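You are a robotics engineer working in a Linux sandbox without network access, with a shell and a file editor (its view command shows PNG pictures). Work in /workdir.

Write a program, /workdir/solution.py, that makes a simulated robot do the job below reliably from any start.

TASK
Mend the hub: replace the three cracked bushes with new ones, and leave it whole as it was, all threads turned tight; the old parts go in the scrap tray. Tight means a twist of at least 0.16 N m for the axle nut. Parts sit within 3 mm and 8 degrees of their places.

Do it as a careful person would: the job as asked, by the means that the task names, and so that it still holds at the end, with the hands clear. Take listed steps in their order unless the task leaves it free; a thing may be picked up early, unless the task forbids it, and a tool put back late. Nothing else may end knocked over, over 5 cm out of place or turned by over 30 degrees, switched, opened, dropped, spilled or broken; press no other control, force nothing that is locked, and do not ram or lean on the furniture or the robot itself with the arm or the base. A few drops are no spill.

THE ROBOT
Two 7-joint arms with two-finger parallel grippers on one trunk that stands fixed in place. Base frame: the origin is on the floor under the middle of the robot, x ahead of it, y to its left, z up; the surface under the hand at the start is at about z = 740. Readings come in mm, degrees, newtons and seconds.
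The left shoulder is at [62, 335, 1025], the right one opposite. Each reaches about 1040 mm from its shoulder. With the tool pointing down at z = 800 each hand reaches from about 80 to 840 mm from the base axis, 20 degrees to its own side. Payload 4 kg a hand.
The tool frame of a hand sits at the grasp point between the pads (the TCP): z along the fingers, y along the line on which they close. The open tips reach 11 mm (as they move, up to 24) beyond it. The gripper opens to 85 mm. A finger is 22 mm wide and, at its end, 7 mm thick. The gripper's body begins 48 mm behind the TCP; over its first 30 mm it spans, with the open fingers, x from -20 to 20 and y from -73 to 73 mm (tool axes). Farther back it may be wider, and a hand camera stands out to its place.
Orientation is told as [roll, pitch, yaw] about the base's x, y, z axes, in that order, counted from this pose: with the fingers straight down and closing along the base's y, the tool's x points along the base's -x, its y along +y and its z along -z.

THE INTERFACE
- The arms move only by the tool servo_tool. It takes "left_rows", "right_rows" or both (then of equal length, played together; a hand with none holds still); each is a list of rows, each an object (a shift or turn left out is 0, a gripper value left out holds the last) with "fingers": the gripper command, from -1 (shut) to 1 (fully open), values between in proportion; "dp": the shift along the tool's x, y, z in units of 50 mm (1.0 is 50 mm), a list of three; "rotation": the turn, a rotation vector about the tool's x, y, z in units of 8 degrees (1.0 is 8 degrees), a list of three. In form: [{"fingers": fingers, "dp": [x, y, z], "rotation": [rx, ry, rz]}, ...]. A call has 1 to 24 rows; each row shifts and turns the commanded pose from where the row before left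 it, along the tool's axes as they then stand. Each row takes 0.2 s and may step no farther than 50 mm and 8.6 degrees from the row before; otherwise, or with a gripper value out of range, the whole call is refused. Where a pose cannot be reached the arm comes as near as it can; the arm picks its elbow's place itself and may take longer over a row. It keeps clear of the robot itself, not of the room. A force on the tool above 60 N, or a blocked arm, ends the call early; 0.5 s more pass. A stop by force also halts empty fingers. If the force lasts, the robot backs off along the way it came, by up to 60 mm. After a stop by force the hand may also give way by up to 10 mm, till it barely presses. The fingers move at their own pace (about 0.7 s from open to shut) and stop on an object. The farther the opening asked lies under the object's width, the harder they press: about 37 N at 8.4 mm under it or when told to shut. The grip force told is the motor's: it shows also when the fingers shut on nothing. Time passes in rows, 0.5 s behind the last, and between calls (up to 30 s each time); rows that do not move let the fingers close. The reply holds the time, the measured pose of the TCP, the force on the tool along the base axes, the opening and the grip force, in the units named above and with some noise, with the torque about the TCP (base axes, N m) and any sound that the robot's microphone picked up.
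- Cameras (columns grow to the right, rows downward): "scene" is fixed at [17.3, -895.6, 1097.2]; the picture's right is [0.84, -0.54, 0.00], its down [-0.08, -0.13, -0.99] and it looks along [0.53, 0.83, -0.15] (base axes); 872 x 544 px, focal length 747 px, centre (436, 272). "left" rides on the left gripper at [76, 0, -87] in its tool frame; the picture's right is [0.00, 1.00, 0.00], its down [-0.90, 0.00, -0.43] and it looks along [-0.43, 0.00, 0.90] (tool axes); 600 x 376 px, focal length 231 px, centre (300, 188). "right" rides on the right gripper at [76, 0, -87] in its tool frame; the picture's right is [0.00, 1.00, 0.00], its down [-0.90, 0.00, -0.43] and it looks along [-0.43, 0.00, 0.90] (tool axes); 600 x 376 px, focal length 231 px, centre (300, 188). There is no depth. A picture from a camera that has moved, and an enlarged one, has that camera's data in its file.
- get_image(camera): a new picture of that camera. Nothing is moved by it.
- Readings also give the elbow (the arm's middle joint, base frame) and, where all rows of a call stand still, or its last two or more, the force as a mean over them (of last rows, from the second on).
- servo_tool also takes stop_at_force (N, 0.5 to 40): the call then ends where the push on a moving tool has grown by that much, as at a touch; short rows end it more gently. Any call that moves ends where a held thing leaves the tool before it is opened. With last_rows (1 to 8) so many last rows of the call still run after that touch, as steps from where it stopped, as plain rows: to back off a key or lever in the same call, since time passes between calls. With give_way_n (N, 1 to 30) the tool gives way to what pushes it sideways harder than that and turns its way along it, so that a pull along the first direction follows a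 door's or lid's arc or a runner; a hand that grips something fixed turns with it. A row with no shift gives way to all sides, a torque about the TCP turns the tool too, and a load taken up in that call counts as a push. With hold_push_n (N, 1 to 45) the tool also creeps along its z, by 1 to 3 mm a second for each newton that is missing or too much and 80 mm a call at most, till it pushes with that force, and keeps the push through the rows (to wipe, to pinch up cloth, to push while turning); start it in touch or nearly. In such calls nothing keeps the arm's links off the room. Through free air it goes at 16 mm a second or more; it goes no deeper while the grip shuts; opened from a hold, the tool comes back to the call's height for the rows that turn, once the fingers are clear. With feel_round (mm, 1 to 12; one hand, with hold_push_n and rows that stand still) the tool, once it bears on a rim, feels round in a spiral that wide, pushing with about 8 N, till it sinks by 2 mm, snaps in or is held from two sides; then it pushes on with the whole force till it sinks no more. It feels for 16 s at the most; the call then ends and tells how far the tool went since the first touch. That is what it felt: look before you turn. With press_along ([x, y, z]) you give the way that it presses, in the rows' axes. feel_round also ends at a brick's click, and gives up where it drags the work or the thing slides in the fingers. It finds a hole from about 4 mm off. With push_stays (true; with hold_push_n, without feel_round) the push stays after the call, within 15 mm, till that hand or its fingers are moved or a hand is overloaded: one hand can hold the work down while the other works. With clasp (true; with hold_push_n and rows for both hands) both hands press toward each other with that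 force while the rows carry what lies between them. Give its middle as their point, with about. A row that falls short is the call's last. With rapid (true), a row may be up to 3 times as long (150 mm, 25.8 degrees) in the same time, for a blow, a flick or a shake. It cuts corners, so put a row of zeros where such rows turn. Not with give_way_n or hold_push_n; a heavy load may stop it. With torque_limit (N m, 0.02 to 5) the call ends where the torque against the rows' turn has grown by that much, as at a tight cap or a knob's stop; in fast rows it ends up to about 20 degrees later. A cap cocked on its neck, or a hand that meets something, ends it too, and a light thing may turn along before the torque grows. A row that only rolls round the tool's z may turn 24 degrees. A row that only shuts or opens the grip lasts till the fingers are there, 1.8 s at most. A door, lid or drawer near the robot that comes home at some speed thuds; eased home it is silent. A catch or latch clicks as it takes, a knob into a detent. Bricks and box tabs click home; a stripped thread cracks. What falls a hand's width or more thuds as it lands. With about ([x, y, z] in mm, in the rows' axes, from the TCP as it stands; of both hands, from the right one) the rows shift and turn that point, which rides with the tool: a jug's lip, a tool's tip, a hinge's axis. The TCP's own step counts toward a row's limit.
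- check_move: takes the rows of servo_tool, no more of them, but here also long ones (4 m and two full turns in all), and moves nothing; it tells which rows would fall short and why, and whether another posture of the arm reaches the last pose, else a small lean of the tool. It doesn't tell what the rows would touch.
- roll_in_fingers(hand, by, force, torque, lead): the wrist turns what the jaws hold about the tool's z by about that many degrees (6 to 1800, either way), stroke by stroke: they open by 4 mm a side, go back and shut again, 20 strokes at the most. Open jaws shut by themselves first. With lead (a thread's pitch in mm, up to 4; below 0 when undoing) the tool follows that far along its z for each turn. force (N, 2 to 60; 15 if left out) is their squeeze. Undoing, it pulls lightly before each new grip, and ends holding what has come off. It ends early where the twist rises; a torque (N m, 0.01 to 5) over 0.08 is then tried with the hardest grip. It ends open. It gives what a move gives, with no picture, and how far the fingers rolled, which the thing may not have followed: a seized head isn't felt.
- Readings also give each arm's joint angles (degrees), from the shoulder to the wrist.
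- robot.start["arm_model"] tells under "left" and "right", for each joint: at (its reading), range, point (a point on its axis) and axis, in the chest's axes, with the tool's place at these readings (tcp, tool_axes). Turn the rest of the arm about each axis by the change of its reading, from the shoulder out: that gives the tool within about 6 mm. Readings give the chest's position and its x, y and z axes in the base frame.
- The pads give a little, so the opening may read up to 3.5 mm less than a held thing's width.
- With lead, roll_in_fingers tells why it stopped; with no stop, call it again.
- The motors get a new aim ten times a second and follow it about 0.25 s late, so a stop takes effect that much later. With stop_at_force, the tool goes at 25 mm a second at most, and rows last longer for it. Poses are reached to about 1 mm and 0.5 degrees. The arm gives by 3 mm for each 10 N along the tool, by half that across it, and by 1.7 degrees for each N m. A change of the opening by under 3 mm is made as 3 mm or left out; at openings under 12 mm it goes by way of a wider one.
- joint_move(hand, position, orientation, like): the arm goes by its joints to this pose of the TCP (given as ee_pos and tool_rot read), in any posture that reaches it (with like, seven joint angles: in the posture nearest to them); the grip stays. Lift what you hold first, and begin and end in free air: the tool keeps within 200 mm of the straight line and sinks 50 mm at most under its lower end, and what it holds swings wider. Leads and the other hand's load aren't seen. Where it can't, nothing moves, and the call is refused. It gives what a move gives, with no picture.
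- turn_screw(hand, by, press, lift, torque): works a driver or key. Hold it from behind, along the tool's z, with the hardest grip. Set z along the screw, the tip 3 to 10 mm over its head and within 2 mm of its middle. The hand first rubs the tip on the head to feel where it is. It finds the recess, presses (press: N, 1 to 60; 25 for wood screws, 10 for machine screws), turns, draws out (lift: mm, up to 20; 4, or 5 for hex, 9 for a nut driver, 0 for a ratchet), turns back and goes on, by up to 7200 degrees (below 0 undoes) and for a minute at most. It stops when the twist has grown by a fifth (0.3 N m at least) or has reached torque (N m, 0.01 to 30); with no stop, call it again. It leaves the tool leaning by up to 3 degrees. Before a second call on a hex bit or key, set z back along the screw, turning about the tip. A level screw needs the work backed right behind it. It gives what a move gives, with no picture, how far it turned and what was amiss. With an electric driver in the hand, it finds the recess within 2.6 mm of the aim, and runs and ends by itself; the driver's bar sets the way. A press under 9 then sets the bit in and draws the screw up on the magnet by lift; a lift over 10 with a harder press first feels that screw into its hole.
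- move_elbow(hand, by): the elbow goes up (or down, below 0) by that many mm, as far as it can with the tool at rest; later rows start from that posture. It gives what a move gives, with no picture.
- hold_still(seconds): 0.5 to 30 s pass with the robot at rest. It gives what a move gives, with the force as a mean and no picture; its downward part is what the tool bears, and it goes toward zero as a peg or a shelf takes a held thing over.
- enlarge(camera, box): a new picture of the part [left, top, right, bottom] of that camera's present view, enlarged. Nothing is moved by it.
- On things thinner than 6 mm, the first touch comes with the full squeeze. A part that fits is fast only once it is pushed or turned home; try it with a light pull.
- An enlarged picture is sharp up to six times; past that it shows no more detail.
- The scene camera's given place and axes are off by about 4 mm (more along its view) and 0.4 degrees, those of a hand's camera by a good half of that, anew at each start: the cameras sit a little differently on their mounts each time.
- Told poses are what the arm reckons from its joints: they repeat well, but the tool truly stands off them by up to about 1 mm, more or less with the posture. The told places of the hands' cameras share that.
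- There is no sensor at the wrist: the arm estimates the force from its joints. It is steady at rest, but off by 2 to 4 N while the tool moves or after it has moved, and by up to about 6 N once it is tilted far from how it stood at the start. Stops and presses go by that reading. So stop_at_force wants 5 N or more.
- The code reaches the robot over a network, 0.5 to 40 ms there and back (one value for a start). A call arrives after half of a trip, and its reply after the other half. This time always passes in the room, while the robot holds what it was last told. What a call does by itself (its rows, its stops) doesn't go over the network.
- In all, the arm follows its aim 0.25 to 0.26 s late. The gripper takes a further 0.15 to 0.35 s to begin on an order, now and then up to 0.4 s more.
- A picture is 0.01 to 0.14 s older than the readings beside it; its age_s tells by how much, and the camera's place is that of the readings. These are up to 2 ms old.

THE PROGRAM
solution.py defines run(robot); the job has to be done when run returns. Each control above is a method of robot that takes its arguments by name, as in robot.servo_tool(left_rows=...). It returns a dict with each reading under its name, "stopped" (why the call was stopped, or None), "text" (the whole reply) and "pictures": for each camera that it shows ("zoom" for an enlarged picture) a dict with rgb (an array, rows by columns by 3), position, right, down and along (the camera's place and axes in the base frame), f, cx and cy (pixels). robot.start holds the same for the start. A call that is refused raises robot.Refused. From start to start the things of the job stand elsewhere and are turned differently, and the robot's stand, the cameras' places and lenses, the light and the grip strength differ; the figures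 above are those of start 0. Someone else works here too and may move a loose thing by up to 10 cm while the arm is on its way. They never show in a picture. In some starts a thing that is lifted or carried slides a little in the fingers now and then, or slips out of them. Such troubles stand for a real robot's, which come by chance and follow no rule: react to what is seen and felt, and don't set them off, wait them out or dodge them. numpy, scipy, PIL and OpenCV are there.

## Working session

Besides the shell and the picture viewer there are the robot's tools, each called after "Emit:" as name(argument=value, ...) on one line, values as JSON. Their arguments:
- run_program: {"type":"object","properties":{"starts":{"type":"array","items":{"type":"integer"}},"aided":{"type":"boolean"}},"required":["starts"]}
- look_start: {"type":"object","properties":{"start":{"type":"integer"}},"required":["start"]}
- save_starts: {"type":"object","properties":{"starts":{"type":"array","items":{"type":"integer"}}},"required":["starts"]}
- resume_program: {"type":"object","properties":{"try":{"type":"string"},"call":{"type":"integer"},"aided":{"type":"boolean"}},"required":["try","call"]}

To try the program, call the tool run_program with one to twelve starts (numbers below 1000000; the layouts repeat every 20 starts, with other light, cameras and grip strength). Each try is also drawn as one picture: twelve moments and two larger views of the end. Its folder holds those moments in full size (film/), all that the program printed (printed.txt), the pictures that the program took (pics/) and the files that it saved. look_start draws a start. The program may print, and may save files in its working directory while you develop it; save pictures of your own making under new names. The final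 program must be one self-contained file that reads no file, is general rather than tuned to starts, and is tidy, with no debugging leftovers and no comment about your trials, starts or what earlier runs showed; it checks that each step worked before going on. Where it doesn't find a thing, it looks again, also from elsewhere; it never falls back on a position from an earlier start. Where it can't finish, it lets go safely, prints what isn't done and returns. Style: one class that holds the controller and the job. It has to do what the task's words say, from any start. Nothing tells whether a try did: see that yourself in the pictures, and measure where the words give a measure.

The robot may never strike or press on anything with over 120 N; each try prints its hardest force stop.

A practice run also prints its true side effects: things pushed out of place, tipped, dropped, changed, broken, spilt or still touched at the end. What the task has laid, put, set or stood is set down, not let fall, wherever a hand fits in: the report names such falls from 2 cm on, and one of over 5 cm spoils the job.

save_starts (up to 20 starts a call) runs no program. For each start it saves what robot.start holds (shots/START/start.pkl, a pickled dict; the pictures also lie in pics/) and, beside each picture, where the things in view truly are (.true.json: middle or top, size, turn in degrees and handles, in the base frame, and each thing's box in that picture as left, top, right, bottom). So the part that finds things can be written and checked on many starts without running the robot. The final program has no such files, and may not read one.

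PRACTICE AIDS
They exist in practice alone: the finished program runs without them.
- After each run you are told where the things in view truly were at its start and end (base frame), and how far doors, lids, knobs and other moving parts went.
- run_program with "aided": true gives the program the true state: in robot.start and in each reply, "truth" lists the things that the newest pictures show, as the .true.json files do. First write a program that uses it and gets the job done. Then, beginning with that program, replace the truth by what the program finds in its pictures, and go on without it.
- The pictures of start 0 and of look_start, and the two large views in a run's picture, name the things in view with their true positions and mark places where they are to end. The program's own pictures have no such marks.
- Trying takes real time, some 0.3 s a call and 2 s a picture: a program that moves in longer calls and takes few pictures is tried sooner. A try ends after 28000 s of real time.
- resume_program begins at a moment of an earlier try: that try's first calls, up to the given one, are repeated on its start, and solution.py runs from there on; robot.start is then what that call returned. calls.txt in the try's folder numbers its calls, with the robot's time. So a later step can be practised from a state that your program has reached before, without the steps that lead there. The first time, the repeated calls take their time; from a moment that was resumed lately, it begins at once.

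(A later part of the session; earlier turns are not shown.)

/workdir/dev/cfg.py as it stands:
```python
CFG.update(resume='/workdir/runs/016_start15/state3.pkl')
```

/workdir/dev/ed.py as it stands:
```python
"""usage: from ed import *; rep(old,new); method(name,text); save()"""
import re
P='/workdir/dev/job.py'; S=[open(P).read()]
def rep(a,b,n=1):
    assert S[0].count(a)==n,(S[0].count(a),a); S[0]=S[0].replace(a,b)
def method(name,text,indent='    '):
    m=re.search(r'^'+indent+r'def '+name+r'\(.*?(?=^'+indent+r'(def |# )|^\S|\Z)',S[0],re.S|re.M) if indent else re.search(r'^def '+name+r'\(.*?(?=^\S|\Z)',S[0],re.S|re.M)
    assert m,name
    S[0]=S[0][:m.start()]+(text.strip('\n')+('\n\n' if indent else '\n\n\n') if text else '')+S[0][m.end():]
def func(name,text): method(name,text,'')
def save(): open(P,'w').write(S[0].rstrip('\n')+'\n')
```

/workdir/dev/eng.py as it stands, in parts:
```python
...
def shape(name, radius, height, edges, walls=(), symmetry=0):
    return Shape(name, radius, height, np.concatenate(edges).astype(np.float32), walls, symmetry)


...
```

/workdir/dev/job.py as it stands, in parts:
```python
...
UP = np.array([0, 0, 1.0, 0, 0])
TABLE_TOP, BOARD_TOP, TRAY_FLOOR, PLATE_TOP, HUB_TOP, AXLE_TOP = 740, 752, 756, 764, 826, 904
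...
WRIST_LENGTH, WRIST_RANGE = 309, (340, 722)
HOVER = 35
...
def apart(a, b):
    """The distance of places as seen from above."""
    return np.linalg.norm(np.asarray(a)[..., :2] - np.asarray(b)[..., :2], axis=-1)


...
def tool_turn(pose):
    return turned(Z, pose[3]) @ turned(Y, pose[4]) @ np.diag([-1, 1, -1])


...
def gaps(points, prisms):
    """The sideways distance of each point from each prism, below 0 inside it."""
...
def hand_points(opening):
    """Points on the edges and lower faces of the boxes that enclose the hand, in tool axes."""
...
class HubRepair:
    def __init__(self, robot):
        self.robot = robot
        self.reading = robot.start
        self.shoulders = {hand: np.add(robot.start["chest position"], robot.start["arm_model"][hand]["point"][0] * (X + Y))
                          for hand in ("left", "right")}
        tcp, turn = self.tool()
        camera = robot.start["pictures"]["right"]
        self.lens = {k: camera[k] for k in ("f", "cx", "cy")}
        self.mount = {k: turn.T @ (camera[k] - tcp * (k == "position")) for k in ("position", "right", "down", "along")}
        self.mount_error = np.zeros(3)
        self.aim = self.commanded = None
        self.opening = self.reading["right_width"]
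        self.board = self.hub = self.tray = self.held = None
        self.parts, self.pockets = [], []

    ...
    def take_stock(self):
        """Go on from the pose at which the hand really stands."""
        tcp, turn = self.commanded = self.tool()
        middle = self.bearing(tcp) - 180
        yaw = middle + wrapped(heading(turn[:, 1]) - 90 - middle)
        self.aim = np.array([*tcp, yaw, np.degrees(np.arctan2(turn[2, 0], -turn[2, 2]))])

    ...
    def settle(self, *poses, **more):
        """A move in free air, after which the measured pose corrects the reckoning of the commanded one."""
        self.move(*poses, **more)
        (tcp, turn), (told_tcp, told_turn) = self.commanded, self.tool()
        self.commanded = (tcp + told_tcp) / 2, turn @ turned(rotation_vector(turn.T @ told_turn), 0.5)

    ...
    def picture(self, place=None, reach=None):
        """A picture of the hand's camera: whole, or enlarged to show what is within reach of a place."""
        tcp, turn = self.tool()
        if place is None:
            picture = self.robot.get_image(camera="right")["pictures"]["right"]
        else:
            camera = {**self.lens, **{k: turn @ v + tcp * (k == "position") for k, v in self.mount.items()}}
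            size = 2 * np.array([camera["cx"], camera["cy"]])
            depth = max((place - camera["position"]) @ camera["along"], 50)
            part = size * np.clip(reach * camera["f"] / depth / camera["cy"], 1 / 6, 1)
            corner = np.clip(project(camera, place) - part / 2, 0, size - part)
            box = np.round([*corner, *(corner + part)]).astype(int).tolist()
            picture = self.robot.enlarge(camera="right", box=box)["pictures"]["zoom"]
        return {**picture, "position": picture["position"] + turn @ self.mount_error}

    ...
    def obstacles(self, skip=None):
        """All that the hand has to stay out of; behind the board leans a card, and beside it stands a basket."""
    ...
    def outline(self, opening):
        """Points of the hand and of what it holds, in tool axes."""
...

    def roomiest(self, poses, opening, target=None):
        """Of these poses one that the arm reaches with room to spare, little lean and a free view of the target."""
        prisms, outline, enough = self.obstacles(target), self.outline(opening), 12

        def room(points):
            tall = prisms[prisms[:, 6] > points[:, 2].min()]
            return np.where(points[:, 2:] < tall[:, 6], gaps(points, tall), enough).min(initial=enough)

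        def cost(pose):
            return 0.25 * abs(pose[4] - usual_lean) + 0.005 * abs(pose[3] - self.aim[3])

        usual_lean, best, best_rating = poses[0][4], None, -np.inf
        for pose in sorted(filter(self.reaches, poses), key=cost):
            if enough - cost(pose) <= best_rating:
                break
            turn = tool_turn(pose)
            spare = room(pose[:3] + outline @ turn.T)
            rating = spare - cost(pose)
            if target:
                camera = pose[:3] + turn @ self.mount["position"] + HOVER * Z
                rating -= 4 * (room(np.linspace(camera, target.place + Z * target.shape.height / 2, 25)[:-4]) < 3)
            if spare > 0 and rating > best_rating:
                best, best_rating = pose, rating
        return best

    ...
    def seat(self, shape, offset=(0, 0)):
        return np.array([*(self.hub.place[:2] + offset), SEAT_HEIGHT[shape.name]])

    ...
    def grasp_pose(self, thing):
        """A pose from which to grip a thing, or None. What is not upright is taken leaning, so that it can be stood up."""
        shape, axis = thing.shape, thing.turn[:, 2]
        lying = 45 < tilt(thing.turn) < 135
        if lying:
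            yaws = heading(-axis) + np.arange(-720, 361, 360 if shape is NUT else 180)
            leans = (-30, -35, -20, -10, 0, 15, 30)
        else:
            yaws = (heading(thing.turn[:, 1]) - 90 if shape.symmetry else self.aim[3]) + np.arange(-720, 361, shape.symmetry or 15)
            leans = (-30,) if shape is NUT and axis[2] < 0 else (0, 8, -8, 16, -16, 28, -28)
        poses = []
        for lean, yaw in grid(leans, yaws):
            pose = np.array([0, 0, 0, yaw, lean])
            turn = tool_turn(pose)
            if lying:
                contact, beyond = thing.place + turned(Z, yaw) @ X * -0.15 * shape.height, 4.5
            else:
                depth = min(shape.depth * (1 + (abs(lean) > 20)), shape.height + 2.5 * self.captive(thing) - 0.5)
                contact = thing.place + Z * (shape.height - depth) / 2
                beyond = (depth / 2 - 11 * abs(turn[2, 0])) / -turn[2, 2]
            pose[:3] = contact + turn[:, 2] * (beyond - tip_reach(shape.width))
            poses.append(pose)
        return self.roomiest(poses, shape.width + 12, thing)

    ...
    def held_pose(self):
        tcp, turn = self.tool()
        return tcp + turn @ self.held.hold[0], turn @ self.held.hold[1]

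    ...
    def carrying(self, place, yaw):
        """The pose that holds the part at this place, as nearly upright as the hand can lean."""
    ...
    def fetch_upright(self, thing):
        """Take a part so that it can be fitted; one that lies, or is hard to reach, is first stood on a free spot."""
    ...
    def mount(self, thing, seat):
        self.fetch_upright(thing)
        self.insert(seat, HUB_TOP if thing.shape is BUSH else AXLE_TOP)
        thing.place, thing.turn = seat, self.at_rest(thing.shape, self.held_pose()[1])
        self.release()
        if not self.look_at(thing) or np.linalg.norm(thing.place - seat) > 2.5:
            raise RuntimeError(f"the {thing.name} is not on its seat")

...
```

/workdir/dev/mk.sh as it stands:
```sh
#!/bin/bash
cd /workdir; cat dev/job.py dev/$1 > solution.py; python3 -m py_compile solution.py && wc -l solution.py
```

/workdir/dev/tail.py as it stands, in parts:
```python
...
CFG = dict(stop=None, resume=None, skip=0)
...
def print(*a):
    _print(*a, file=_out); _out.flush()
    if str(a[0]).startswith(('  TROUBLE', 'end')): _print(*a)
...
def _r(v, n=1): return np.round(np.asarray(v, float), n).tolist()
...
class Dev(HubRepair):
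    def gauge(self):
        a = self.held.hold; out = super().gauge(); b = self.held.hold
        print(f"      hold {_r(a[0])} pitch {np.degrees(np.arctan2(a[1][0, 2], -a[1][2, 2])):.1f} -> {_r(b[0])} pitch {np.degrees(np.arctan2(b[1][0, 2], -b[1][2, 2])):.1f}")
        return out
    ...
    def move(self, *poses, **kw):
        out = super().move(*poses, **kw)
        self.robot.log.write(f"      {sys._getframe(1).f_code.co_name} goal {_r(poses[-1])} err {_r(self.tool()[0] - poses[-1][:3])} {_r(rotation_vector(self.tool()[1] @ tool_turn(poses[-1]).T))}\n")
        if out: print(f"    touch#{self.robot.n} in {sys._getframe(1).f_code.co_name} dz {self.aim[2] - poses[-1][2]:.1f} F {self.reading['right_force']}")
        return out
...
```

```bash
cd /workdir; sed -n 640,1000p dev/job.py; cat dev/tail.py
```

```text
    def take(self, thing):
        """Note that the fingers hold this thing, and how."""
        tcp, turn = self.tool()
        self.held, thing.hold = thing, (turn.T @ (thing.place - tcp) * (1, 0, 1), turn.T @ thing.turn)

    def held_pose(self):
        tcp, turn = self.tool()
        return tcp + turn @ self.held.hold[0], turn @ self.held.hold[1]

    def gauge(self):
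        """Measure how the held part sits in the fingers; False if it has moved out of recognition."""
        shape, (place, turn), (tcp, axes) = self.held.shape, self.held_pose(), self.tool()
        picture = self.picture(place, 1.2 * shape.radius + 7)
        closing = axes[:, 1]
        for slide, pitch in ((7, 15), (0.5, 5)):
            top = place + turn[:, 2] * shape.height / 2 * np.sign((picture["position"] - place) @ turn[:, 2])
            ray = (top - picture["position"]) / np.linalg.norm(top - picture["position"])
            spin = [3 * turn[:, 2]] if shape is CARRIER else []
            place, turn, score = fit(picture, shape, place, turn, [slide * np.cross(ray, closing), 0.4 * closing, 5 * ray],
                                     [pitch * closing, *spin], top)
        if score > 0.4:
            self.held.hold = axes.T @ (place - tcp), axes.T @ turn
        return score > 0.4

    def carrying(self, place, yaw):
        """The pose that holds the part at this place, as nearly upright as the hand can lean."""
        offset, turn = self.held.hold
        lean = np.degrees(np.arctan2(turn[0, 2], -turn[2, 2]))
        lean = wrapped(lean - 60) + 60 if self.held.shape.symmetry else wrapped(lean - 35, 180) + 35
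        pose = np.array([0, 0, 0, yaw, np.clip(lean, -30, 55)])
        pose[:3] = place - tool_turn(pose) @ offset
        return pose

    def release(self):
        thing, self.held = self.held, None
        self.grip(thing.shape.width + 12)
        self.move(self.aim + HOVER * UP, step=20)

    def resting_pose(self, spots, level):
        """A pose that rests the held part on the first of these spots where there is room, or None."""
        opening = self.held.shape.width + 12
        for place in spots:
            poses = [self.carrying(place, yaw) for yaw in self.aim[3] + np.arange(-330, 331, 15)]
            lowest = (poses[0][:3] + self.outline(self.held.shape.width) @ tool_turn(poses[0]).T)[:, 2].min()
            pose = self.roomiest([pose + (level + 0.1 - lowest) * UP for pose in poses], opening)
            if pose is not None:
                return pose

    def set_down(self, pose, level):
        """Lower the held part till it touches, let go and see it lie there."""
        thing = self.held
        self.move(pose + 8 * UP, step=5, stop_at_force=8) or self.move(pose - 6 * UP, step=1.5, stop_at_force=6)
        if self.aim[2] > pose[2] + 7:
            raise RuntimeError(f"something is in the way of the {thing.name}")
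        place, turn = self.held_pose()
        thing.turn = self.at_rest(thing.shape, turn)
        thing.place = np.array([*place[:2], level - extent(thing.shape, thing.turn, -1)])
        self.release()

    def at_rest(self, shape, turn):
        """The turn into which a part settles when it is let go."""
        if 45 < tilt(turn) < 135:
            return turned(Z, heading(turn[:, 2])) @ turned(Y, 90)
        return turned(Z, heading(turn[:, 1]) - 90) @ turned(Y, 180 * (shape is NUT and turn[2, 2] < 0))

    def put_aside(self, thing):
        """Lay a part on a free spot of the board, on the side of the right arm."""
        self.pick_up(thing)
        shape, prisms = thing.shape, self.obstacles()
        margin = shape.radius + 14
        spots = self.board.place + grid(np.arange(margin - 160, 160 - margin, 12), np.arange(margin - 280, 280 - margin, 12), [0]) @ self.board.turn.T
        free = gaps(spots, prisms[prisms[:, 6] > BOARD_TOP]).min(1) - shape.radius
        wish = self.hub.place + self.board.turn @ ((20, -190, 0) if shape is CARRIER else (-150, -110, 0))
        order = np.argsort(apart(spots, wish) - 10 * np.minimum(free, 36))
        pose = self.resting_pose(spots[order][free[order] > 12], BOARD_TOP)
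        if pose is None:
            raise RuntimeError(f"there is no free spot for the {thing.name}")
        self.travel(pose + HOVER * UP)
        self.gauge()
        self.set_down(pose, BOARD_TOP)

    def scrap(self, bush):
        """Set an old bush down in the tray."""
        self.pick_up(bush)
        prisms = self.obstacles()
        spots = self.tray.place + grid((-36, 36, 0), (0, 22, -22), [0]) @ self.tray.turn.T
        spots = spots[gaps(spots, prisms[prisms[:, 6] > TRAY_FLOOR]).min(1) > BUSH.radius + 4]
        pose = self.resting_pose(spots, TRAY_FLOOR)
        if pose is None:
            raise RuntimeError("there is no room in the tray")
        self.travel(pose + 2 * HOVER * UP)
        self.set_down(pose, TRAY_FLOOR)

    def insert(self, seat, entry):
        """Bring the held part down onto its seat; entry is the height of what it has to slip over or into."""
        thing = self.held
        shape, clear = thing.shape, entry + thing.shape.height / 2 + 4 - seat[2]
        if shape is CARRIER:
            yaws = heading(self.pockets[0] - self.hub.place) - 45 - heading((tool_turn(np.zeros(5)) @ thing.hold[1])[:, 0])
            yaws = yaws + np.arange(-720, 361, 360)
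        else:
            yaws = self.aim[3] + np.arange(-330, 331, 15)
        if shape is BUSH:
            pose = self.roomiest([self.carrying(seat + Z, yaw) for yaw in yaws], shape.width + 10)
        else:
            pose = min(filter(self.reaches, (self.carrying(seat, yaw) for yaw in yaws)), key=lambda p: abs(p[3] - self.aim[3]), default=None)
        if pose is None:
            raise RuntimeError(f"the hand can't bring the {thing.name} to its seat")
        self.travel(self.carrying(seat, pose[3]) + (clear + 10) * UP)
        for nudge in ((0, 0), (0, 0), *around(1.3, 4), *around(2.4, 6, 30)):
            if not self.gauge():
                raise RuntimeError(f"the {thing.name} sits askew in the fingers")
            pose = self.carrying(seat + (*nudge, 0), pose[3])
            self.settle(pose + (clear + 3) * UP)
            self.settle(pose + clear * UP)
            self.move(pose - 4 * UP, step=1.5, stop_at_force=6)
            if self.held_pose()[0][2] < seat[2] + 3:
                return
            self.move(pose + (clear + 6) * UP, step=10)
        raise RuntimeError(f"the {thing.name} doesn't go onto its seat")

    def fetch_upright(self, thing):
        """Take a part so that it can be fitted; one that lies, or is hard to reach, is first stood on a free spot."""
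        for _ in range(4):
            self.pick_up(thing)
            if abs(self.carrying(Z, 0)[4]) < 20:
                return
            self.put_aside(thing)
        raise RuntimeError(f"the {thing.name} won't stand upright")

    def mount(self, thing, seat):
        self.fetch_upright(thing)
        self.insert(seat, HUB_TOP if thing.shape is BUSH else AXLE_TOP)
        thing.place, thing.turn = seat, self.at_rest(thing.shape, self.held_pose()[1])
        self.release()
        if not self.look_at(thing) or np.linalg.norm(thing.place - seat) > 2.5:
            raise RuntimeError(f"the {thing.name} is not on its seat")

    # The nut

    def stroke(self, opening, rise, by, **limits):
        """Set the fingers, shift the hand upward and turn it; True if the twist ended the turn."""
        self.opening = opening
        self.aim = self.aim + rise * UP
        self.commanded = self.commanded[0] + rise * Z, self.commanded[1]
        return self.roll(by, [{"fingers": float(opening / 42.5 - 1)}, {"dp": [0, 0, float(-rise / 50)]}], **limits)

    def wind_back(self, rise, sense):
        """With open fingers, go to the nut's flats from which the longest stroke in this sense can be made."""
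        limit = self.bearing(self.hub.place) - 180 - 160 * sense
        self.stroke(NUT.width + 12, rise, sense * -60 * np.floor(sense * (self.aim[3] - limit) / 60 + 1e-6))
        return limit + 320 * sense - self.aim[3]

    def undo_nut(self):
        self.locate(self.nut)
        pose = self.grasp_pose(self.nut)
        self.travel(pose + HOVER * UP)
        if self.move(pose, step=4, stop_at_force=8):
            raise RuntimeError("the fingers met something over the nut")
        for _ in range(12):
            by = self.wind_back(0, 1)
            lead = THREAD_PITCH * by / 360
            self.stroke(0, lead, by)
            if abs(self.reading["right_width"] - NUT.width) > 2:
                break
            self.nut.place = self.nut.place + Z * lead
            self.nut.turn = turned(Z, self.aim[3])
            if self.nut.place[2] > THREAD_START:
                start = self.aim
                self.take(self.nut)
                if not self.move(start + 9 * UP, step=1.5, stop_at_force=8):
                    return self.move(self.aim + 20 * UP, step=20)
                self.held = None
                self.move(start)
        self.grip(NUT.width + 12)
        raise RuntimeError("the nut doesn't come off")

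    def do_up_nut(self):
        self.fetch_upright(self.nut)
        self.insert(np.array([*self.hub.place[:2], THREAD_START]), AXLE_TOP)
        self.nut.place, self.held = self.held_pose()[0], None
        by, push = self.bearing(self.hub.place) - 340 - self.aim[3], 1
        for _ in range(10):
            if self.stroke(0, THREAD_PITCH * by / 360 - push, by, torque_limit=0.25):
                break
            by = self.wind_back(push, -1)
        for _ in range(4):
            self.reading = self.robot.roll_in_fingers(hand="right", by=720, lead=THREAD_PITCH, torque=NUT_TORQUE)
            self.take_stock()
            if "torque asked" in (self.reading["stopped"] or ""):
                break
        self.opening = self.reading["right_width"]
        self.move(self.aim + HOVER * UP, step=20)

    # The job

    def survey(self):
        self.unfold("left", (280, 500, 1100), 90)
        self.unfold("right", (420, -150, 1090), -180)
        turn = self.find_hub()

        def part(name, shape, cracked=False):
            self.parts.append(SimpleNamespace(name=name, shape=shape, cracked=cracked, place=None, turn=LEVEL, hold=None))
            return self.parts[-1]

        self.tray = SimpleNamespace(name="scrap tray", shape=TRAY, place=None, turn=LEVEL)
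        self.carrier, self.collar, self.washer, self.nut = (part(s.name, s) for s in (CARRIER, COLLAR, WASHER, NUT))
        self.carrier.turn = turn
        for thing in self.parts:
            thing.place = self.seat(thing.shape)
        self.spares = [part("new bush", BUSH) for _ in range(3)]
        self.fitted = [part("bush", BUSH) for _ in range(4)]
        self.find_tray()
        for spare, (place, turn, score) in zip(self.spares, self.sightings(self.spares[0])):
            if score > 0.65:
                spare.place, spare.turn = place, turn

    def measure_carrier(self):
        self.locate(self.carrier)
        self.pockets = [self.seat(BUSH, at) for at in around(POCKET_CIRCLE, 4, 45 + heading(self.carrier.turn[:, 0]))]

    def inspect_bushes(self):
        self.travel(np.array([*(self.hub.place[:2] - (40, 0)), 990, -180, 15]), opening=85)
        picture = self.picture(self.seat(BUSH), 65)
        rust = [rustiness(picture, pocket, LEVEL) for pocket in self.pockets]
        for bush, pocket, value in zip(self.fitted, self.pockets, rust):
            bush.place, bush.cracked = pocket, value > min(rust)
            bush.name = "cracked bush" if bush.cracked else "sound bush"

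    def steps(self):
        yield "survey", self.survey
        yield "calibrate", self.calibrate
        yield "undo nut", self.undo_nut
        yield "nut aside", self.put_aside, self.nut
        yield "washer aside", self.put_aside, self.washer
        yield "collar aside", self.put_aside, self.collar
        yield "measure carrier", self.measure_carrier
        yield "carrier aside", self.put_aside, self.carrier
        yield "inspect", self.inspect_bushes
        cracked = [k for k in range(4) if self.fitted[k].cracked]
        for k in cracked:
            yield "scrap", self.scrap, self.fitted[k]
        for k, spare in zip(cracked, self.spares):
            yield "new bush", self.mount, spare, self.pockets[k]
        for thing in (self.carrier, self.collar, self.washer):
            yield "mount " + thing.name, self.mount, thing, self.seat(thing.shape)
        yield "do up nut", self.do_up_nut
        yield "withdraw", self.overlook


# ---- development harness
import pickle, time, sys, os
from PIL import Image as _Image
CFG = dict(stop=None, resume=None, skip=0)
exec(open('/workdir/dev/cfg.py').read())
_fit = fit
_out = open('dev.txt', 'w'); _print = print
def print(*a):
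    _print(*a, file=_out); _out.flush()
    if str(a[0]).startswith(('  TROUBLE', 'end')): _print(*a)
LAST = {}
def _r(v, n=1): return np.round(np.asarray(v, float), n).tolist()
def fit(picture, shape, place, turn, *a):
    out = _fit(picture, shape, place, turn, *a)
    if sys._getframe(1).f_code.co_name != 'spot':
        tr = [t for t in picture.get('truth', []) if shape.name in t['name'] and 'centre' in t]
        note = ''
        if tr:
            t = min(tr, key=lambda t: np.linalg.norm(out[0] - t['centre']))
            note = f"| true-err {_r(out[0] - t['centre'])} tyaw {t['yaw']} ttilt {t['tilt']}"
        print(f"    fit#{picture.get('n')} {sys._getframe(1).f_code.co_name} {shape.name} {_r(out[0])} d {_r(out[0] - place)} yaw {heading(out[1][:, 1]) - 90:.1f} tilt {tilt(out[1]):.1f} score {out[2]:.2f} {note}")
        LAST.setdefault('fits', []).append((picture.get('n'), sys._getframe(1).f_code.co_name, shape.name, out, picture['position']))
    return out
_spot = spot
def spot(picture, shape, supports, count):
    out = _spot(picture, shape, supports, count)
    print(f"    spot#{picture.get('n')} {shape.name}", [(_r(p, 0), round(tilt(t)), round(float(s), 2), round(float(rustiness(picture, p, t)), 2)) for p, t, s in out if s > 0.3])
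    return out
class _Tap:
    def __init__(s, robot): s._r = robot; s.start = robot.start; s.Refused = robot.Refused; s.n = 0; s.rep = None; s.log = open('trace.txt', 'w')
    def __getattr__(s, name):
        f = getattr(s._r, name)
        def call(**kw):
            rep = f(**kw); s.n += 1; s.rep = rep
            if 'right_ee_pos' in rep:
                s.log.write(f"{s.n} {name} {len(kw.get('right_rows', []))} {[(k, v) for k, v in kw.items() if k != 'right_rows']} t {rep['t']} p {rep['right_ee_pos']} r {rep['right_tool_rot']} F {rep['right_force']} w {rep['right_width']} J {np.round(rep['right_joint angles']).astype(int).tolist()} {rep['stopped'] or ''}\n")
                s.log.flush()
            return rep
        return call
class Dev(HubRepair):
    def gauge(self):
        a = self.held.hold; out = super().gauge(); b = self.held.hold
        print(f"      hold {_r(a[0])} pitch {np.degrees(np.arctan2(a[1][0, 2], -a[1][2, 2])):.1f} -> {_r(b[0])} pitch {np.degrees(np.arctan2(b[1][0, 2], -b[1][2, 2])):.1f}")
        return out
    def picture(self, *a):
        p = super().picture(*a); t = self.robot.rep.get('truth', [])
        p['truth'] = t['things'] if isinstance(t, dict) else t; p['n'] = self.robot.n
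        os.makedirs('mine', exist_ok=True); pickle.dump({**p, 'rgb': cv2.imencode('.png', p['rgb'])[1], 'tool': self.tool(), 'by': sys._getframe(1).f_code.co_name}, open(f'mine/{p["n"]}.pkl', 'wb'))
        return p
    def move(self, *poses, **kw):
        out = super().move(*poses, **kw)
        self.robot.log.write(f"      {sys._getframe(1).f_code.co_name} goal {_r(poses[-1])} err {_r(self.tool()[0] - poses[-1][:3])} {_r(rotation_vector(self.tool()[1] @ tool_turn(poses[-1]).T))}\n")
        if out: print(f"    touch#{self.robot.n} in {sys._getframe(1).f_code.co_name} dz {self.aim[2] - poses[-1][2]:.1f} F {self.reading['right_force']}")
        return out
def run(robot):
    t0 = time.time()
    if CFG['resume']: job = Dev.__new__(Dev); job.robot = _Tap(robot)
    else: job = Dev(_Tap(robot))
    if CFG['resume']:
        state = pickle.load(open(CFG['resume'], 'rb'))
        for p in state['parts'] + [state['tray']]: p.shape = globals()[p.shape.name.upper()]
        job.robot.n = state.pop('n'); CFG['skip'] = state.pop('k')
        job.__dict__.update(state)
    for k, (name, step, *args) in enumerate(job.steps()):
        if k < CFG['skip']: continue
        if k:
            state = {a: b for a, b in job.__dict__.items() if a != 'robot'}; state.update(n=job.robot.n, k=k)
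            shapes = [(p, p.shape) for p in job.parts + [job.tray]]
            for p, s in shapes: p.shape = SimpleNamespace(name=s.name)
            pickle.dump(state, open(f'state{k}.pkl', 'wb'))
            for p, s in shapes: p.shape = s
        if k == CFG['stop']: break
        print(f"== {k} {name} call {job.robot.n} t {job.reading['t']} real {time.time() - t0:.0f}")
        for attempt in range(4):
            try:
                step(*args); break
            except RuntimeError as e:
                print('  TROUBLE', job.robot.n, e)
        else:
            break
        if name == 'calibrate': print('  mount', _r(job.mount_error, 2), 'hub', _r(job.hub.place, 2))
    if 'extra' in CFG: CFG['extra'](job)
    print(f"end call {job.robot.n} t {job.reading['t']} real {time.time() - t0:.0f}")
    pickle.dump(LAST, open('fits.pkl', 'wb'))
```

```bash
cd /workdir/dev; python3 - <<'E'
from ed import *
rep('self.mount = {k','self.camera = {k')
rep('in self.mount.items()','in self.camera.items()')
rep('self.mount["position"]','self.camera["position"]',2)
save()
E
grep -n "self.mount\b" job.py
sed -i "s/job.robot.n = state.pop('n'); /if 'mount' in state: state['camera'] = state.pop('mount')\n        job.robot.n = state.pop('n'); /" tail.py
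echo "CFG.update(resume='/workdir/runs/018_start15/state12.pkl')" > cfg.py; ./mk.sh tail.py; tail -5 ../runs/018_start15/calls.txt; grep "==" ../runs/018_start15/dev.txt
```

```text
884:            yield "new bush", self.mount, spare, self.pockets[k]
886:            yield "mount " + thing.name, self.mount, thing, self.seat(thing.shape)
975 solution.py
137 259.6 s servo_tool
138 262.7 s servo_tool
139 265.2 s servo_tool
140 266.4 s servo_tool
141 267.3 s servo_tool
== 3 nut aside call 41 t 127.8 real 0
== 4 washer aside call 48 t 137.0 real 7
== 5 collar aside call 63 t 156.8 real 22
== 6 measure carrier call 81 t 182.5 real 40
== 7 carrier aside call 84 t 185.8 real 42
== 8 inspect call 99 t 204.2 real 58
== 9 scrap call 101 t 208.1 real 60
== 10 scrap call 114 t 229.1 real 75
== 11 scrap call 128 t 248.0 real 89
== 12 new bush call 141 t 267.3 real 102
```

Emit:
resume_program(try="018_start15", call=141, aided=true)

```text
start 15: the program ran to its end; ended at 283 s after 9 calls; force stops 0; side effects: rh bush is still touched; picture: runs/019_start15/film.png
truly, at the start (base frame, mm): damper bush middle [692.0, 162.0, 754.0], turned 0.0 degrees; damper bush middle [721.0, -178.0, 765.0], turned -160.0 degrees; damper bush middle [633.0, 152.0, 753.0], turned 74.0 degrees; sprocket carrier middle [603.0, -145.0, 844.0], turned -90.0 degrees; axle collar middle [603.0, -145.0, 876.0], turned -90.0 degrees; thick washer middle [603.0, -145.0, 886.0], turned -90.0 degrees; axle nut middle [603.0, -145.0, 894.0], turned -90.0 degrees; scrap top [507.0, 32.0, 756.0], turned -38.0 degrees; scrap tray middle [507.0, 32.0, 767.0], turned -38.0 degrees
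truly, at the end (base frame, mm): damper bush middle [692.0, 162.0, 754.0], turned 0.0 degrees; damper bush middle [720.0, -178.0, 800.0], turned -160.0 degrees; damper bush middle [633.0, 152.0, 753.0], turned 74.0 degrees; damper bush middle [574.0, -174.0, 825.0], turned -90.0 degrees; sprocket carrier middle [629.0, -337.0, 776.0], turned -90.0 degrees; axle collar middle [529.0, -269.0, 760.0], turned 46.0 degrees; thick washer middle [485.0, -313.0, 754.0], turned -89.0 degrees; axle nut middle [459.0, -256.0, 758.0], turned 134.0 degrees; cracked bush middle [511.0, 30.0, 769.0], turned -90.0 degrees; cracked bush middle [483.0, 53.0, 769.0], turned 180.0 degrees; cracked bush middle [540.0, 6.0, 769.0], turned -75.0 degrees; scrap top [507.0, 32.0, 756.0], turned -38.0 degrees; rear hub middle [603.0, -145.0, 828.0], turned -90.0 degrees; rear hub board middle [578.0, -145.0, 750.0], turned -90.0 degrees; rear hub leaflet middle [872.0, -59.0, 873.0], turned -93.0 degrees; scrap tray middle [507.0, 32.0, 767.0], turned -38.0 degrees
  TROUBLE 150 the hand can't bring the new bush to its seat
  TROUBLE 150 the hand can't bring the new bush to its seat
  TROUBLE 150 the hand can't bring the new bush to its seat
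  TROUBLE 150 the hand can't bring the new bush to its seat
end call 150 t 282.6 real 8
```

```bash
cd /workdir/dev; python3 - <<'E'
from ed import *
rep('def roomiest(self, poses, opening, target=None):','def roomiest(self, poses, outline, target=None):')
rep('prisms, outline, enough = self.obstacles(target), self.outline(opening), 12','prisms, enough = self.obstacles(target), 12')
rep('self.roomiest(poses, shape.width + 12, thing)','self.roomiest(poses, hand_points(shape.width + 12), thing)')
rep('for pose in poses], opening)','for pose in poses], self.outline(opening))')
rep('for yaw in yaws], shape.width + 10)','for yaw in yaws], hand_points(shape.width + 12))')
save()
E
./mk.sh tail.py; cat show.sh
```

```text
975 solution.py
#!/bin/bash
# show.sh RUN [from-step]
sed -n "/^== ${2:-0} /,\$p" /workdir/runs/$1*/dev.txt | awk '/ gauge /{g=$0; next} /^      hold/{if(g)print g; g=""} {print}' | sed 's/\.0\b//g; s/^ *//; s/, / /g' | cut -c1-${3:-170}
```

Emit:
resume_program(try="018_start15", call=141, aided=true)

```text
start 15: the program ran to its end; ended at 322 s after 49 calls; force stops 0; side effects: none; picture: runs/020_start15/film.png
truly, at the start (base frame, mm): damper bush middle [692.0, 162.0, 754.0], turned 0.0 degrees; damper bush middle [721.0, -178.0, 765.0], turned -160.0 degrees; damper bush middle [633.0, 152.0, 753.0], turned 74.0 degrees; sprocket carrier middle [603.0, -145.0, 844.0], turned -90.0 degrees; axle collar middle [603.0, -145.0, 876.0], turned -90.0 degrees; thick washer middle [603.0, -145.0, 886.0], turned -90.0 degrees; axle nut middle [603.0, -145.0, 894.0], turned -90.0 degrees; scrap top [507.0, 32.0, 756.0], turned -38.0 degrees; scrap tray middle [507.0, 32.0, 767.0], turned -38.0 degrees
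truly, at the end (base frame, mm): damper bush middle [692.0, 162.0, 754.0], turned 0.0 degrees; damper bush middle [632.0, -116.0, 825.0], turned 110.0 degrees; damper bush middle [633.0, 152.0, 753.0], turned 74.0 degrees; damper bush middle [574.0, -174.0, 825.0], turned -90.0 degrees; sprocket carrier middle [629.0, -337.0, 776.0], turned -90.0 degrees; axle collar middle [529.0, -269.0, 760.0], turned 46.0 degrees; thick washer middle [485.0, -313.0, 754.0], turned -89.0 degrees; axle nut middle [459.0, -256.0, 758.0], turned 134.0 degrees; cracked bush middle [511.0, 30.0, 769.0], turned -90.0 degrees; cracked bush middle [483.0, 53.0, 769.0], turned 180.0 degrees; cracked bush middle [540.0, 6.0, 769.0], turned -75.0 degrees; scrap top [508.0, 32.0, 756.0], turned -38.0 degrees; rear hub middle [603.0, -145.0, 828.0], turned -90.0 degrees; scrap tray middle [508.0, 32.0, 767.0], turned -38.0 degrees; rear hub board middle [578.0, -145.0, 750.0], turned -90.0 degrees; rear hub leaflet middle [872.0, -59.0, 873.0], turned -93.0 degrees
  TROUBLE 187 the arm fell short
  TROUBLE 188 the arm fell short
  TROUBLE 189 the arm fell short
  TROUBLE 190 the arm fell short
end call 190 t 322.3 real 44
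```

```bash
cd /workdir; dev/show.sh 020 12 200; tail -32 runs/020*/trace.txt | cut -c1-230
```

```text
== 12 new bush call 141 t 267.3 real 0
fit#145 look_at bush [721.5 -177.8 765] d [-0.6 0.5 0] yaw 0 tilt 0 score 0.90 | true-err [0.5 0.2 0] tyaw -160 ttilt 0
fit#154 gauge bush [633.7 -115.1 852.9] d [0 0 0] yaw -89.8 tilt 0.3 score 0.86 | true-err [-0.3 -0.1 -1.1] tyaw 111 ttilt 0
hold [0.2 -0 26.9] pitch -0.1 -> [0.5 0.4 27.9] pitch -0
touch#157 in insert dz 15.6 F [-0.5 -3.4 0.1]
fit#159 gauge bush [632.6 -115.5 849.5] d [-0 -0 -0] yaw -90.3 tilt 0.3 score 0.84 | true-err [-0.4 -0.5 -0.5] tyaw 110 ttilt 0
hold [0.5 0.4 27.9] pitch -0 -> [0.5 0.1 27.9] pitch -0.2
touch#162 in insert dz 15.9 F [-0.1 -3.6 -0.9]
fit#164 gauge bush [632.4 -115.4 849.2] d [0 0 0] yaw -89.7 tilt 0.7 score 0.85 | true-err [0.4 -0.4 -0.8] tyaw 111 ttilt 1
hold [0.5 0.1 27.9] pitch -0.2 -> [0.6 0.2 28.1] pitch -0.2
touch#167 in insert dz 16.3 F [0.5 -1.9 0.4]
fit#169 gauge bush [633.6 -114.9 849.8] d [0 0 0] yaw -89.8 tilt 0.4 score 0.84 | true-err [0.6 0.1 -1.2] tyaw 111 ttilt 0
hold [0.6 0.2 28.1] pitch -0.2 -> [0.7 0.6 28] pitch -0.3
touch#172 in insert dz 17 F [-1.2 -0.8 -0.3]
fit#174 gauge bush [631.9 -114 849.2] d [-0 -0 -0] yaw -89.8 tilt 0.5 score 0.83 | true-err [-0.1 -0 -0.8] tyaw 111 ttilt 1
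hold [0.7 0.6 28] pitch -0.3 -> [0.6 0.3 27.6] pitch -0.3
touch#177 in insert dz 16.2 F [0.6 -2.8 0.6]
fit#179 gauge bush [631 -115.7 848.4] d [-0 -0 -0] yaw -89.8 tilt 0.3 score 0.85 | true-err [-0 -0.7 -0.6] tyaw 111 ttilt 0
hold [0.6 0.3 27.6] pitch -0.3 -> [0.6 0.3 27.9] pitch -0.1
touch#182 in insert dz 3.3 F [-1.2 -2 0.3]
fit#185 look_at bush [632.6 -116.7 824.1] d [0.1 -1 -0.9] yaw -90.3 tilt 0 score 0.90 | true-err [0.6 -0.7 -0.9] tyaw 110 ttilt 0
== 13 new bush call 185 t 316.4 real 41
TROUBLE 187 the arm fell short
TROUBLE 188 the arm fell short
TROUBLE 189 the arm fell short
TROUBLE 190 the arm fell short
end call 190 t 322.3 real 44
      insert goal [633.4, -116.0, 877.1, -120.0, -0.2] err [-0.7, 0.8, 0.7] [0.1, -0.2, 0.1]
170 servo_tool 1 [] t 300.8 p [631.2, -114.3, 874.0] r [0.1, 0.0, -119.9] F [1.6, -2.1, -0.1] w 27.5 J [3, 56, -42, 62, 35, 74, 19] 
      settle goal [631.8, -114.5, 874.0, -120.0, -0.3] err [-0.6, 0.2, 0.0] [0.2, -0.2, 0.1]
171 servo_tool 1 [] t 301.5 p [632.3, -114.0, 871.2] r [0.0, -0.7, -119.9] F [0.4, -2.1, -0.4] w 27.5 J [4, 56, -41, 60, 35, 75, 19] 
      settle goal [631.8, -114.5, 871.0, -120.0, -0.3] err [0.5, 0.5, 0.2] [-0.4, 0.2, 0.1]
172 servo_tool 15 [('stop_at_force', 6)] t 303.5 p [631.5, -114.5, 866.0] r [0.0, -0.8, -119.9] F [-1.2, -0.8, -0.3] w 27.5 J [4, 56, -41, 61, 35, 74, 19] stopped in row 8 (right hand): the force on the tool changed by as much as 
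      insert goal [631.8, -114.5, 849.0, -120.0, -0.3] err [-0.3, -0.0, 17.0] [-0.4, 0.3, 0.1]
173 servo_tool 2 [] t 304.4 p [631.4, -114.1, 876.8] r [0.0, -0.7, -119.9] F [0.3, -2.2, -3.1] w 27.5 J [4, 56, -41, 60, 35, 76, 20] 
      insert goal [631.8, -114.5, 877.0, -120.0, -0.3] err [-0.4, 0.4, -0.2] [-0.4, 0.2, 0.1]
175 servo_tool 1 [] t 305.4 p [630.5, -115.7, 873.4] r [0.0, -0.8, -119.9] F [-0.3, -0.8, -0.5] w 27.5 J [4, 56, -41, 61, 35, 75, 20] 
      settle goal [630.7, -115.9, 873.6, -120.0, -0.3] err [-0.2, 0.2, -0.2] [-0.4, 0.2, 0.1]
176 servo_tool 1 [] t 306.2 p [630.5, -115.6, 871.3] r [0.1, 0.0, -119.9] F [-0.2, -1.9, -3.1] w 27.5 J [3, 56, -41, 62, 35, 74, 19] 
      settle goal [630.7, -115.9, 870.6, -120.0, -0.3] err [-0.2, 0.3, 0.7] [0.2, -0.3, 0.1]
177 servo_tool 15 [('stop_at_force', 6)] t 308.1 p [631.1, -116.5, 864.8] r [0.1, -0.1, -119.9] F [0.6, -2.8, 0.6] w 27.5 J [3, 56, -41, 62, 35, 73, 19] stopped in row 7 (right hand): the force on the tool changed by as much as wa
      insert goal [630.7, -115.9, 848.6, -120.0, -0.3] err [0.4, -0.6, 16.2] [0.2, -0.2, 0.1]
178 servo_tool 2 [] t 309.0 p [630.4, -116.0, 876.3] r [0.1, 0.0, -119.9] F [-1.0, -2.3, -2.1] w 27.5 J [3, 55, -41, 62, 34, 74, 20] 
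      insert goal [630.7, -115.9, 876.6, -120.0, -0.3] err [-0.3, -0.1, -0.3] [0.2, -0.3, 0.1]
180 servo_tool 1 [] t 309.9 p [631.1, -117.1, 873.3] r [0.0, 0.0, -119.9] F [-0.2, -1.5, -1.1] w 27.5 J [3, 55, -41, 62, 34, 74, 20] 
      settle goal [632.0, -117.2, 873.9, -120.0, -0.1] err [-0.9, 0.1, -0.6] [0.1, -0.1, 0.1]
181 servo_tool 1 [] t 310.6 p [632.0, -117.2, 870.8] r [0.1, 0.0, -119.9] F [1.8, -1.3, -0.5] w 27.5 J [3, 56, -41, 62, 34, 74, 20] 
      settle goal [632.0, -117.2, 870.9, -120.0, -0.1] err [-0.0, -0.0, -0.1] [0.1, -0.2, 0.1]
182 servo_tool 15 [('stop_at_force', 6)] t 314.4 p [632.1, -117.0, 852.2] r [0.1, -0.1, -120.4] F [-1.2, -2.0, 0.3] w 27.5 J [3, 57, -40, 63, 35, 71, 19] stopped in row 15 (right hand): the force on the tool changed by as much as 
      insert goal [632.0, -117.2, 848.9, -120.0, -0.1] err [0.1, 0.2, 3.3] [-0.0, -0.1, -0.4]
183 servo_tool 1 [] t 315.5 p [632.2, -117.2, 852.1] r [0.1, -0.1, -120.4] F [-0.8, -2.4, -0.2] w 40.8 J [3, 57, -40, 63, 35, 71, 19] 
184 servo_tool 2 [] t 316.4 p [632.3, -116.9, 887.2] r [0.1, 0.0, -120.4] F [-1.0, -2.6, -1.8] w 40.8 J [4, 54, -41, 60, 33, 75, 20] 
      release goal [632.0, -117.2, 887.2, -120.0, -0.1] err [0.3, 0.3, 0.0] [0.1, -0.2, -0.4]
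186 servo_tool 1 [] t 317.2 p [631.6, -116.6, 905.5] r [0.0, -0.1, -120.4] F [1.1, -1.7, -1.0] w 40.8 J [4, 54, -41, 59, 33, 78, 21] 
      travel goal [632.0, -117.2, 906.0, -120.0, -0.1] err [-0.4, 0.6, -0.5] [0.0, -0.0, -0.4]
187 servo_tool 14 [] t 319.8 p [652.3, -26.6, 875.5] r [-0.1, -10.3, -171.6] F [0.3, -2.5, -1.6] w 40.8 J [25, 77, -28, 3, 24, 110, -19] 
188 servo_tool 19 [] t 320.5 p [652.3, -25.4, 875.2] r [-0.1, -10.3, -173.1] F [0.5, -1.9, -0.9] w 40.8 J [25, 77, -28, 4, 24, 110, -21] 
189 servo_tool 18 [] t 321.3 p [651.7, -22.6, 873.8] r [-0.1, -10.3, -174.6] F [2.2, -1.3, -0.8] w 40.8 J [25, 77, -28, 4, 24, 109, -23] 
190 servo_tool 18 [] t 322.3 p [650.7, -19.9, 872.9] r [0.0, -10.4, -176.6] F [0.8, -1.8, -0.4] w 40.8 J [25, 77, -28, 4, 23, 109, -25] 
```

```bash
cd /workdir/dev; python3 - <<'E'
from ed import *
method('travel','''
    def within_reach(self, pose):
        """The pose, shifted toward or away from the shoulder as far as the arm needs it."""
        wrist = self.wrist(pose)
        span = np.sqrt(np.clip(wrist @ wrist, *np.square(WRIST_RANGE)) - wrist[2] ** 2)
        return pose + np.pad(wrist[:2] * (span / np.linalg.norm(wrist[:2]) - 1), (0, 3))

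    def travel(self, goal, opening=None):
        """Go to a pose by the lowest arch that clears everything, loose things out of their known places included."""
        change = np.abs(goal - self.aim)
        if change.max() < 0.1 and opening in (None, self.opening):
            return
        if apart(goal, self.aim) < 12 and change[3:].sum() < 10:
            return self.settle(goal, opening=opening)
        way = np.linspace(self.aim, goal, int(max(apart(goal, self.aim) / 28, change[3:].sum() / 6.5)) + 2)
        prisms, outline = self.obstacles(), self.outline(max(opening or 0, self.reading["right_width"]))
        for _ in range(3):
            for k, pose in enumerate(way):
                pose[:] = self.within_reach(pose) if 0 < k < len(way) - 1 else pose
                points = pose[:3] + outline @ tool_turn(pose).T
                ground = np.where(gaps(points, prisms) < 20, prisms[:, 6], BOARD_TOP + 32).max(1)
                pose[2] += max((ground + 12 - points[:, 2]).max(), 0)
            for _ in range(len(way) ** 2):
                way[1:-1, 2] = np.maximum(way[1:-1, 2], (way[:-2, 2] + way[2:, 2]) / 2)
        if way[0, 2] > self.aim[2] + 3:
            self.move(way[0], opening=opening)
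        self.settle(*way[1:], opening=opening)
        if way[-1, 2] > goal[2]:
            self.settle(goal)
''')
method('reaches','''
    def wrist(self, pose):
        """Where the wrist is in this pose, counted from the shoulder."""
        return pose[:3] - WRIST_LENGTH * tool_turn(pose)[:, 2] - self.shoulders["right"]

    def reaches(self, pose):
        bearing = self.bearing(pose[:3])
        spans = np.linalg.norm([self.wrist(pose), self.wrist(pose + 2 * HOVER * UP)], axis=1)
        return bearing - 340 <= pose[3] <= bearing - 20 and WRIST_RANGE[0] < spans.min() and spans.max() < WRIST_RANGE[1]
''')
save()
E
cat > cfg.py <<'E'
def extra(job):
    thing=job.spares[0]; cr=[k for k in range(4) if job.fitted[k].cracked]; seat=job.pockets[cr[0]]
    print('pockets',_r(job.pockets))
    job.fetch_upright(thing)
    clear=HUB_TOP+13+4-seat[2]
    pose = job.roomiest([job.carrying(seat + Z, yaw) for yaw in job.aim[3] + np.arange(-330, 331, 15)], hand_points(40))
    job.travel(job.carrying(seat, pose[3]) + (clear + 10) * UP)
    for mode in ('push','give','feel'):
      for nudge in ((0,0),(0,1.5),(2.5,-1),(-3.5,-1)):
        job.gauge()
        pose = job.carrying(seat + (*nudge, 0), pose[3])
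        job.settle(pose + (clear + 3) * UP); job.settle(pose + clear * UP)
        t0=job.reading['t']; f0=np.array(job.reading['right_force'])
        if mode=='push':
            job.move(pose - 4 * UP, step=1.5, stop_at_force=18)
        elif mode=='give':
            n=14
            job.reading=job.robot.servo_tool(right_rows=[{'dp':[0,0,(clear+3)/n/50]}]*n,give_way_n=3,stop_at_force=12)
        else:
            job.move(pose - 4 * UP, step=1.5, stop_at_force=6)
            job.reading=job.robot.servo_tool(right_rows=[{'dp':[0,0,0]}]*2,hold_push_n=10,feel_round=4)
        print('>>',mode,nudge,'pos',_r(job.held_pose()[0]-seat),'rot',job.reading['right_tool_rot'],'F',_r(job.reading['right_force']-f0),'dt',round(job.reading['t']-t0,1),job.reading['stopped'],[(k,v) for k,v in job.reading.items() if k not in job.robot.start and k not in('pictures','text','truth','stopped')])
        if mode!='push': job.take_stock()
        job.move(job.aim+(pose[2]+clear+6-job.aim[2])*UP, step=10)
CFG.update(resume='/workdir/runs/018_start15/state12.pkl',stop=12,extra=extra)
E
./mk.sh tail.py
```

```text
986 solution.py
```

Emit:
resume_program(try="018_start15", call=141, aided=true)

```text
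start 15: the program crashed; ended at 300 s after 24 calls; force stops 0; side effects: rh bush is still touched; picture: runs/021_start15/film.png
truly, at the start (base frame, mm): damper bush middle [692.0, 162.0, 754.0], turned 0.0 degrees; damper bush middle [721.0, -178.0, 765.0], turned -160.0 degrees; damper bush middle [633.0, 152.0, 753.0], turned 74.0 degrees; sprocket carrier middle [603.0, -145.0, 844.0], turned -90.0 degrees; axle collar middle [603.0, -145.0, 876.0], turned -90.0 degrees; thick washer middle [603.0, -145.0, 886.0], turned -90.0 degrees; axle nut middle [603.0, -145.0, 894.0], turned -90.0 degrees; scrap top [507.0, 32.0, 756.0], turned -38.0 degrees; scrap tray middle [507.0, 32.0, 767.0], turned -38.0 degrees
truly, at the end (base frame, mm): damper bush middle [692.0, 162.0, 754.0], turned 0.0 degrees; damper bush middle [633.0, -119.0, 849.0], turned 111.0 degrees; damper bush middle [633.0, 152.0, 753.0], turned 74.0 degrees; damper bush middle [574.0, -174.0, 825.0], turned -90.0 degrees; sprocket carrier middle [629.0, -337.0, 776.0], turned -90.0 degrees; axle collar middle [529.0, -269.0, 760.0], turned 46.0 degrees; thick washer middle [485.0, -313.0, 754.0], turned -89.0 degrees; axle nut middle [459.0, -256.0, 758.0], turned 134.0 degrees; cracked bush middle [511.0, 30.0, 769.0], turned -90.0 degrees; cracked bush middle [483.0, 53.0, 769.0], turned 180.0 degrees; cracked bush middle [540.0, 6.0, 769.0], turned -75.0 degrees; scrap top [508.0, 32.0, 756.0], turned -38.0 degrees; rear hub middle [603.0, -145.0, 828.0], turned -90.0 degrees; rear hub board middle [578.0, -145.0, 750.0], turned -90.0 degrees; scrap tray middle [508.0, 32.0, 767.0], turned -38.0 degrees; rear hub leaflet middle [872.0, -59.0, 873.0], turned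 -93.0 degrees
Traceback (most recent call last):
  File "solution.py", line 984, in run
    if 'extra' in CFG: CFG['extra'](job)
                       ~~~~~~~~~~~~^^^^^
  File "<string>", line 12, in extra
  File "solution.py", line 360, in settle
    self.move(*poses, **more)
    ~~~~~~~~~^^^^^^^^^^^^^^^^
  File "solution.py", line 952, in move
    out = super().move(*poses, **kw)
  File "solution.py", line 353, in move
    if self.play(rows, **limits):
       ~~~~~~~~~^^^^^^^^^^^^^^^^
  File "solution.py", line 334, in play
    raise RuntimeError(stopped or "the arm fell short")
RuntimeError: the arm fell short
```

```bash
cd /workdir; grep -v "fit#" runs/021*/dev.txt | cut -c1-420
```

```text
pockets [[632.5, -115.6, 825.0], [574.5, -115.7, 825.0], [574.6, -173.7, 825.0], [632.6, -173.6, 825.0]]
      hold [-0.4, -0.0, 26.6] pitch -0.1 -> [-0.2, 0.3, 27.4] pitch -0.0
    touch#157 in extra dz 10.1 F [0.3, -1.2, -1.5]
>> push (0, 0) pos [-1.9, -3.5, 6.1] rot [-0.1, -0.3, -120.0] F [1.5, 0.9, -1.6] dt 3.5 stopped in row 15 (right hand): the force on the tool changed by as much as was asked; the commanded pose now lies on the row's line, as far along as the tool got [('stopped in row 15 (right hand)', "the force on the tool changed by as much as was asked; the commanded pose now lies on the row's line, as far along as the tool got")
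      hold [-0.2, 0.3, 27.4] pitch -0.0 -> [0.9, 0.3, 26.5] pitch -16.5
    touch#162 in extra dz 10.8 F [-0.8, -2.6, -0.7]
>> push (0, 1.5) pos [-1.7, -3.8, 6.9] rot [0.0, -16.8, -120.3] F [0.2, -0.1, -0.3] dt 3.7 stopped in row 15 (right hand): the force on the tool changed by as much as was asked; the commanded pose now lies on the row's line, as far along as the tool got [('stopped in row 15 (right hand)', "the force on the tool changed by as much as was asked; the commanded pose now lies on the row's line, as far along as the tool go
      hold [0.9, 0.3, 26.5] pitch -16.5 -> [1.5, 0.3, 24.6] pitch -32.3
```

```bash
cd /workdir/dev; sed -i "s/for mode in ('push','give','feel')/for mode in ('feel','give')/; s/hold_push_n=10/hold_push_n=8/; s/give_way_n=3,stop_at_force=12/give_way_n=2,stop_at_force=8/; s/,job.reading\['stopped'\],\[(k,v)/,[(k,v)/" cfg.py; ./mk.sh tail.py
```

```text
986 solution.py
```

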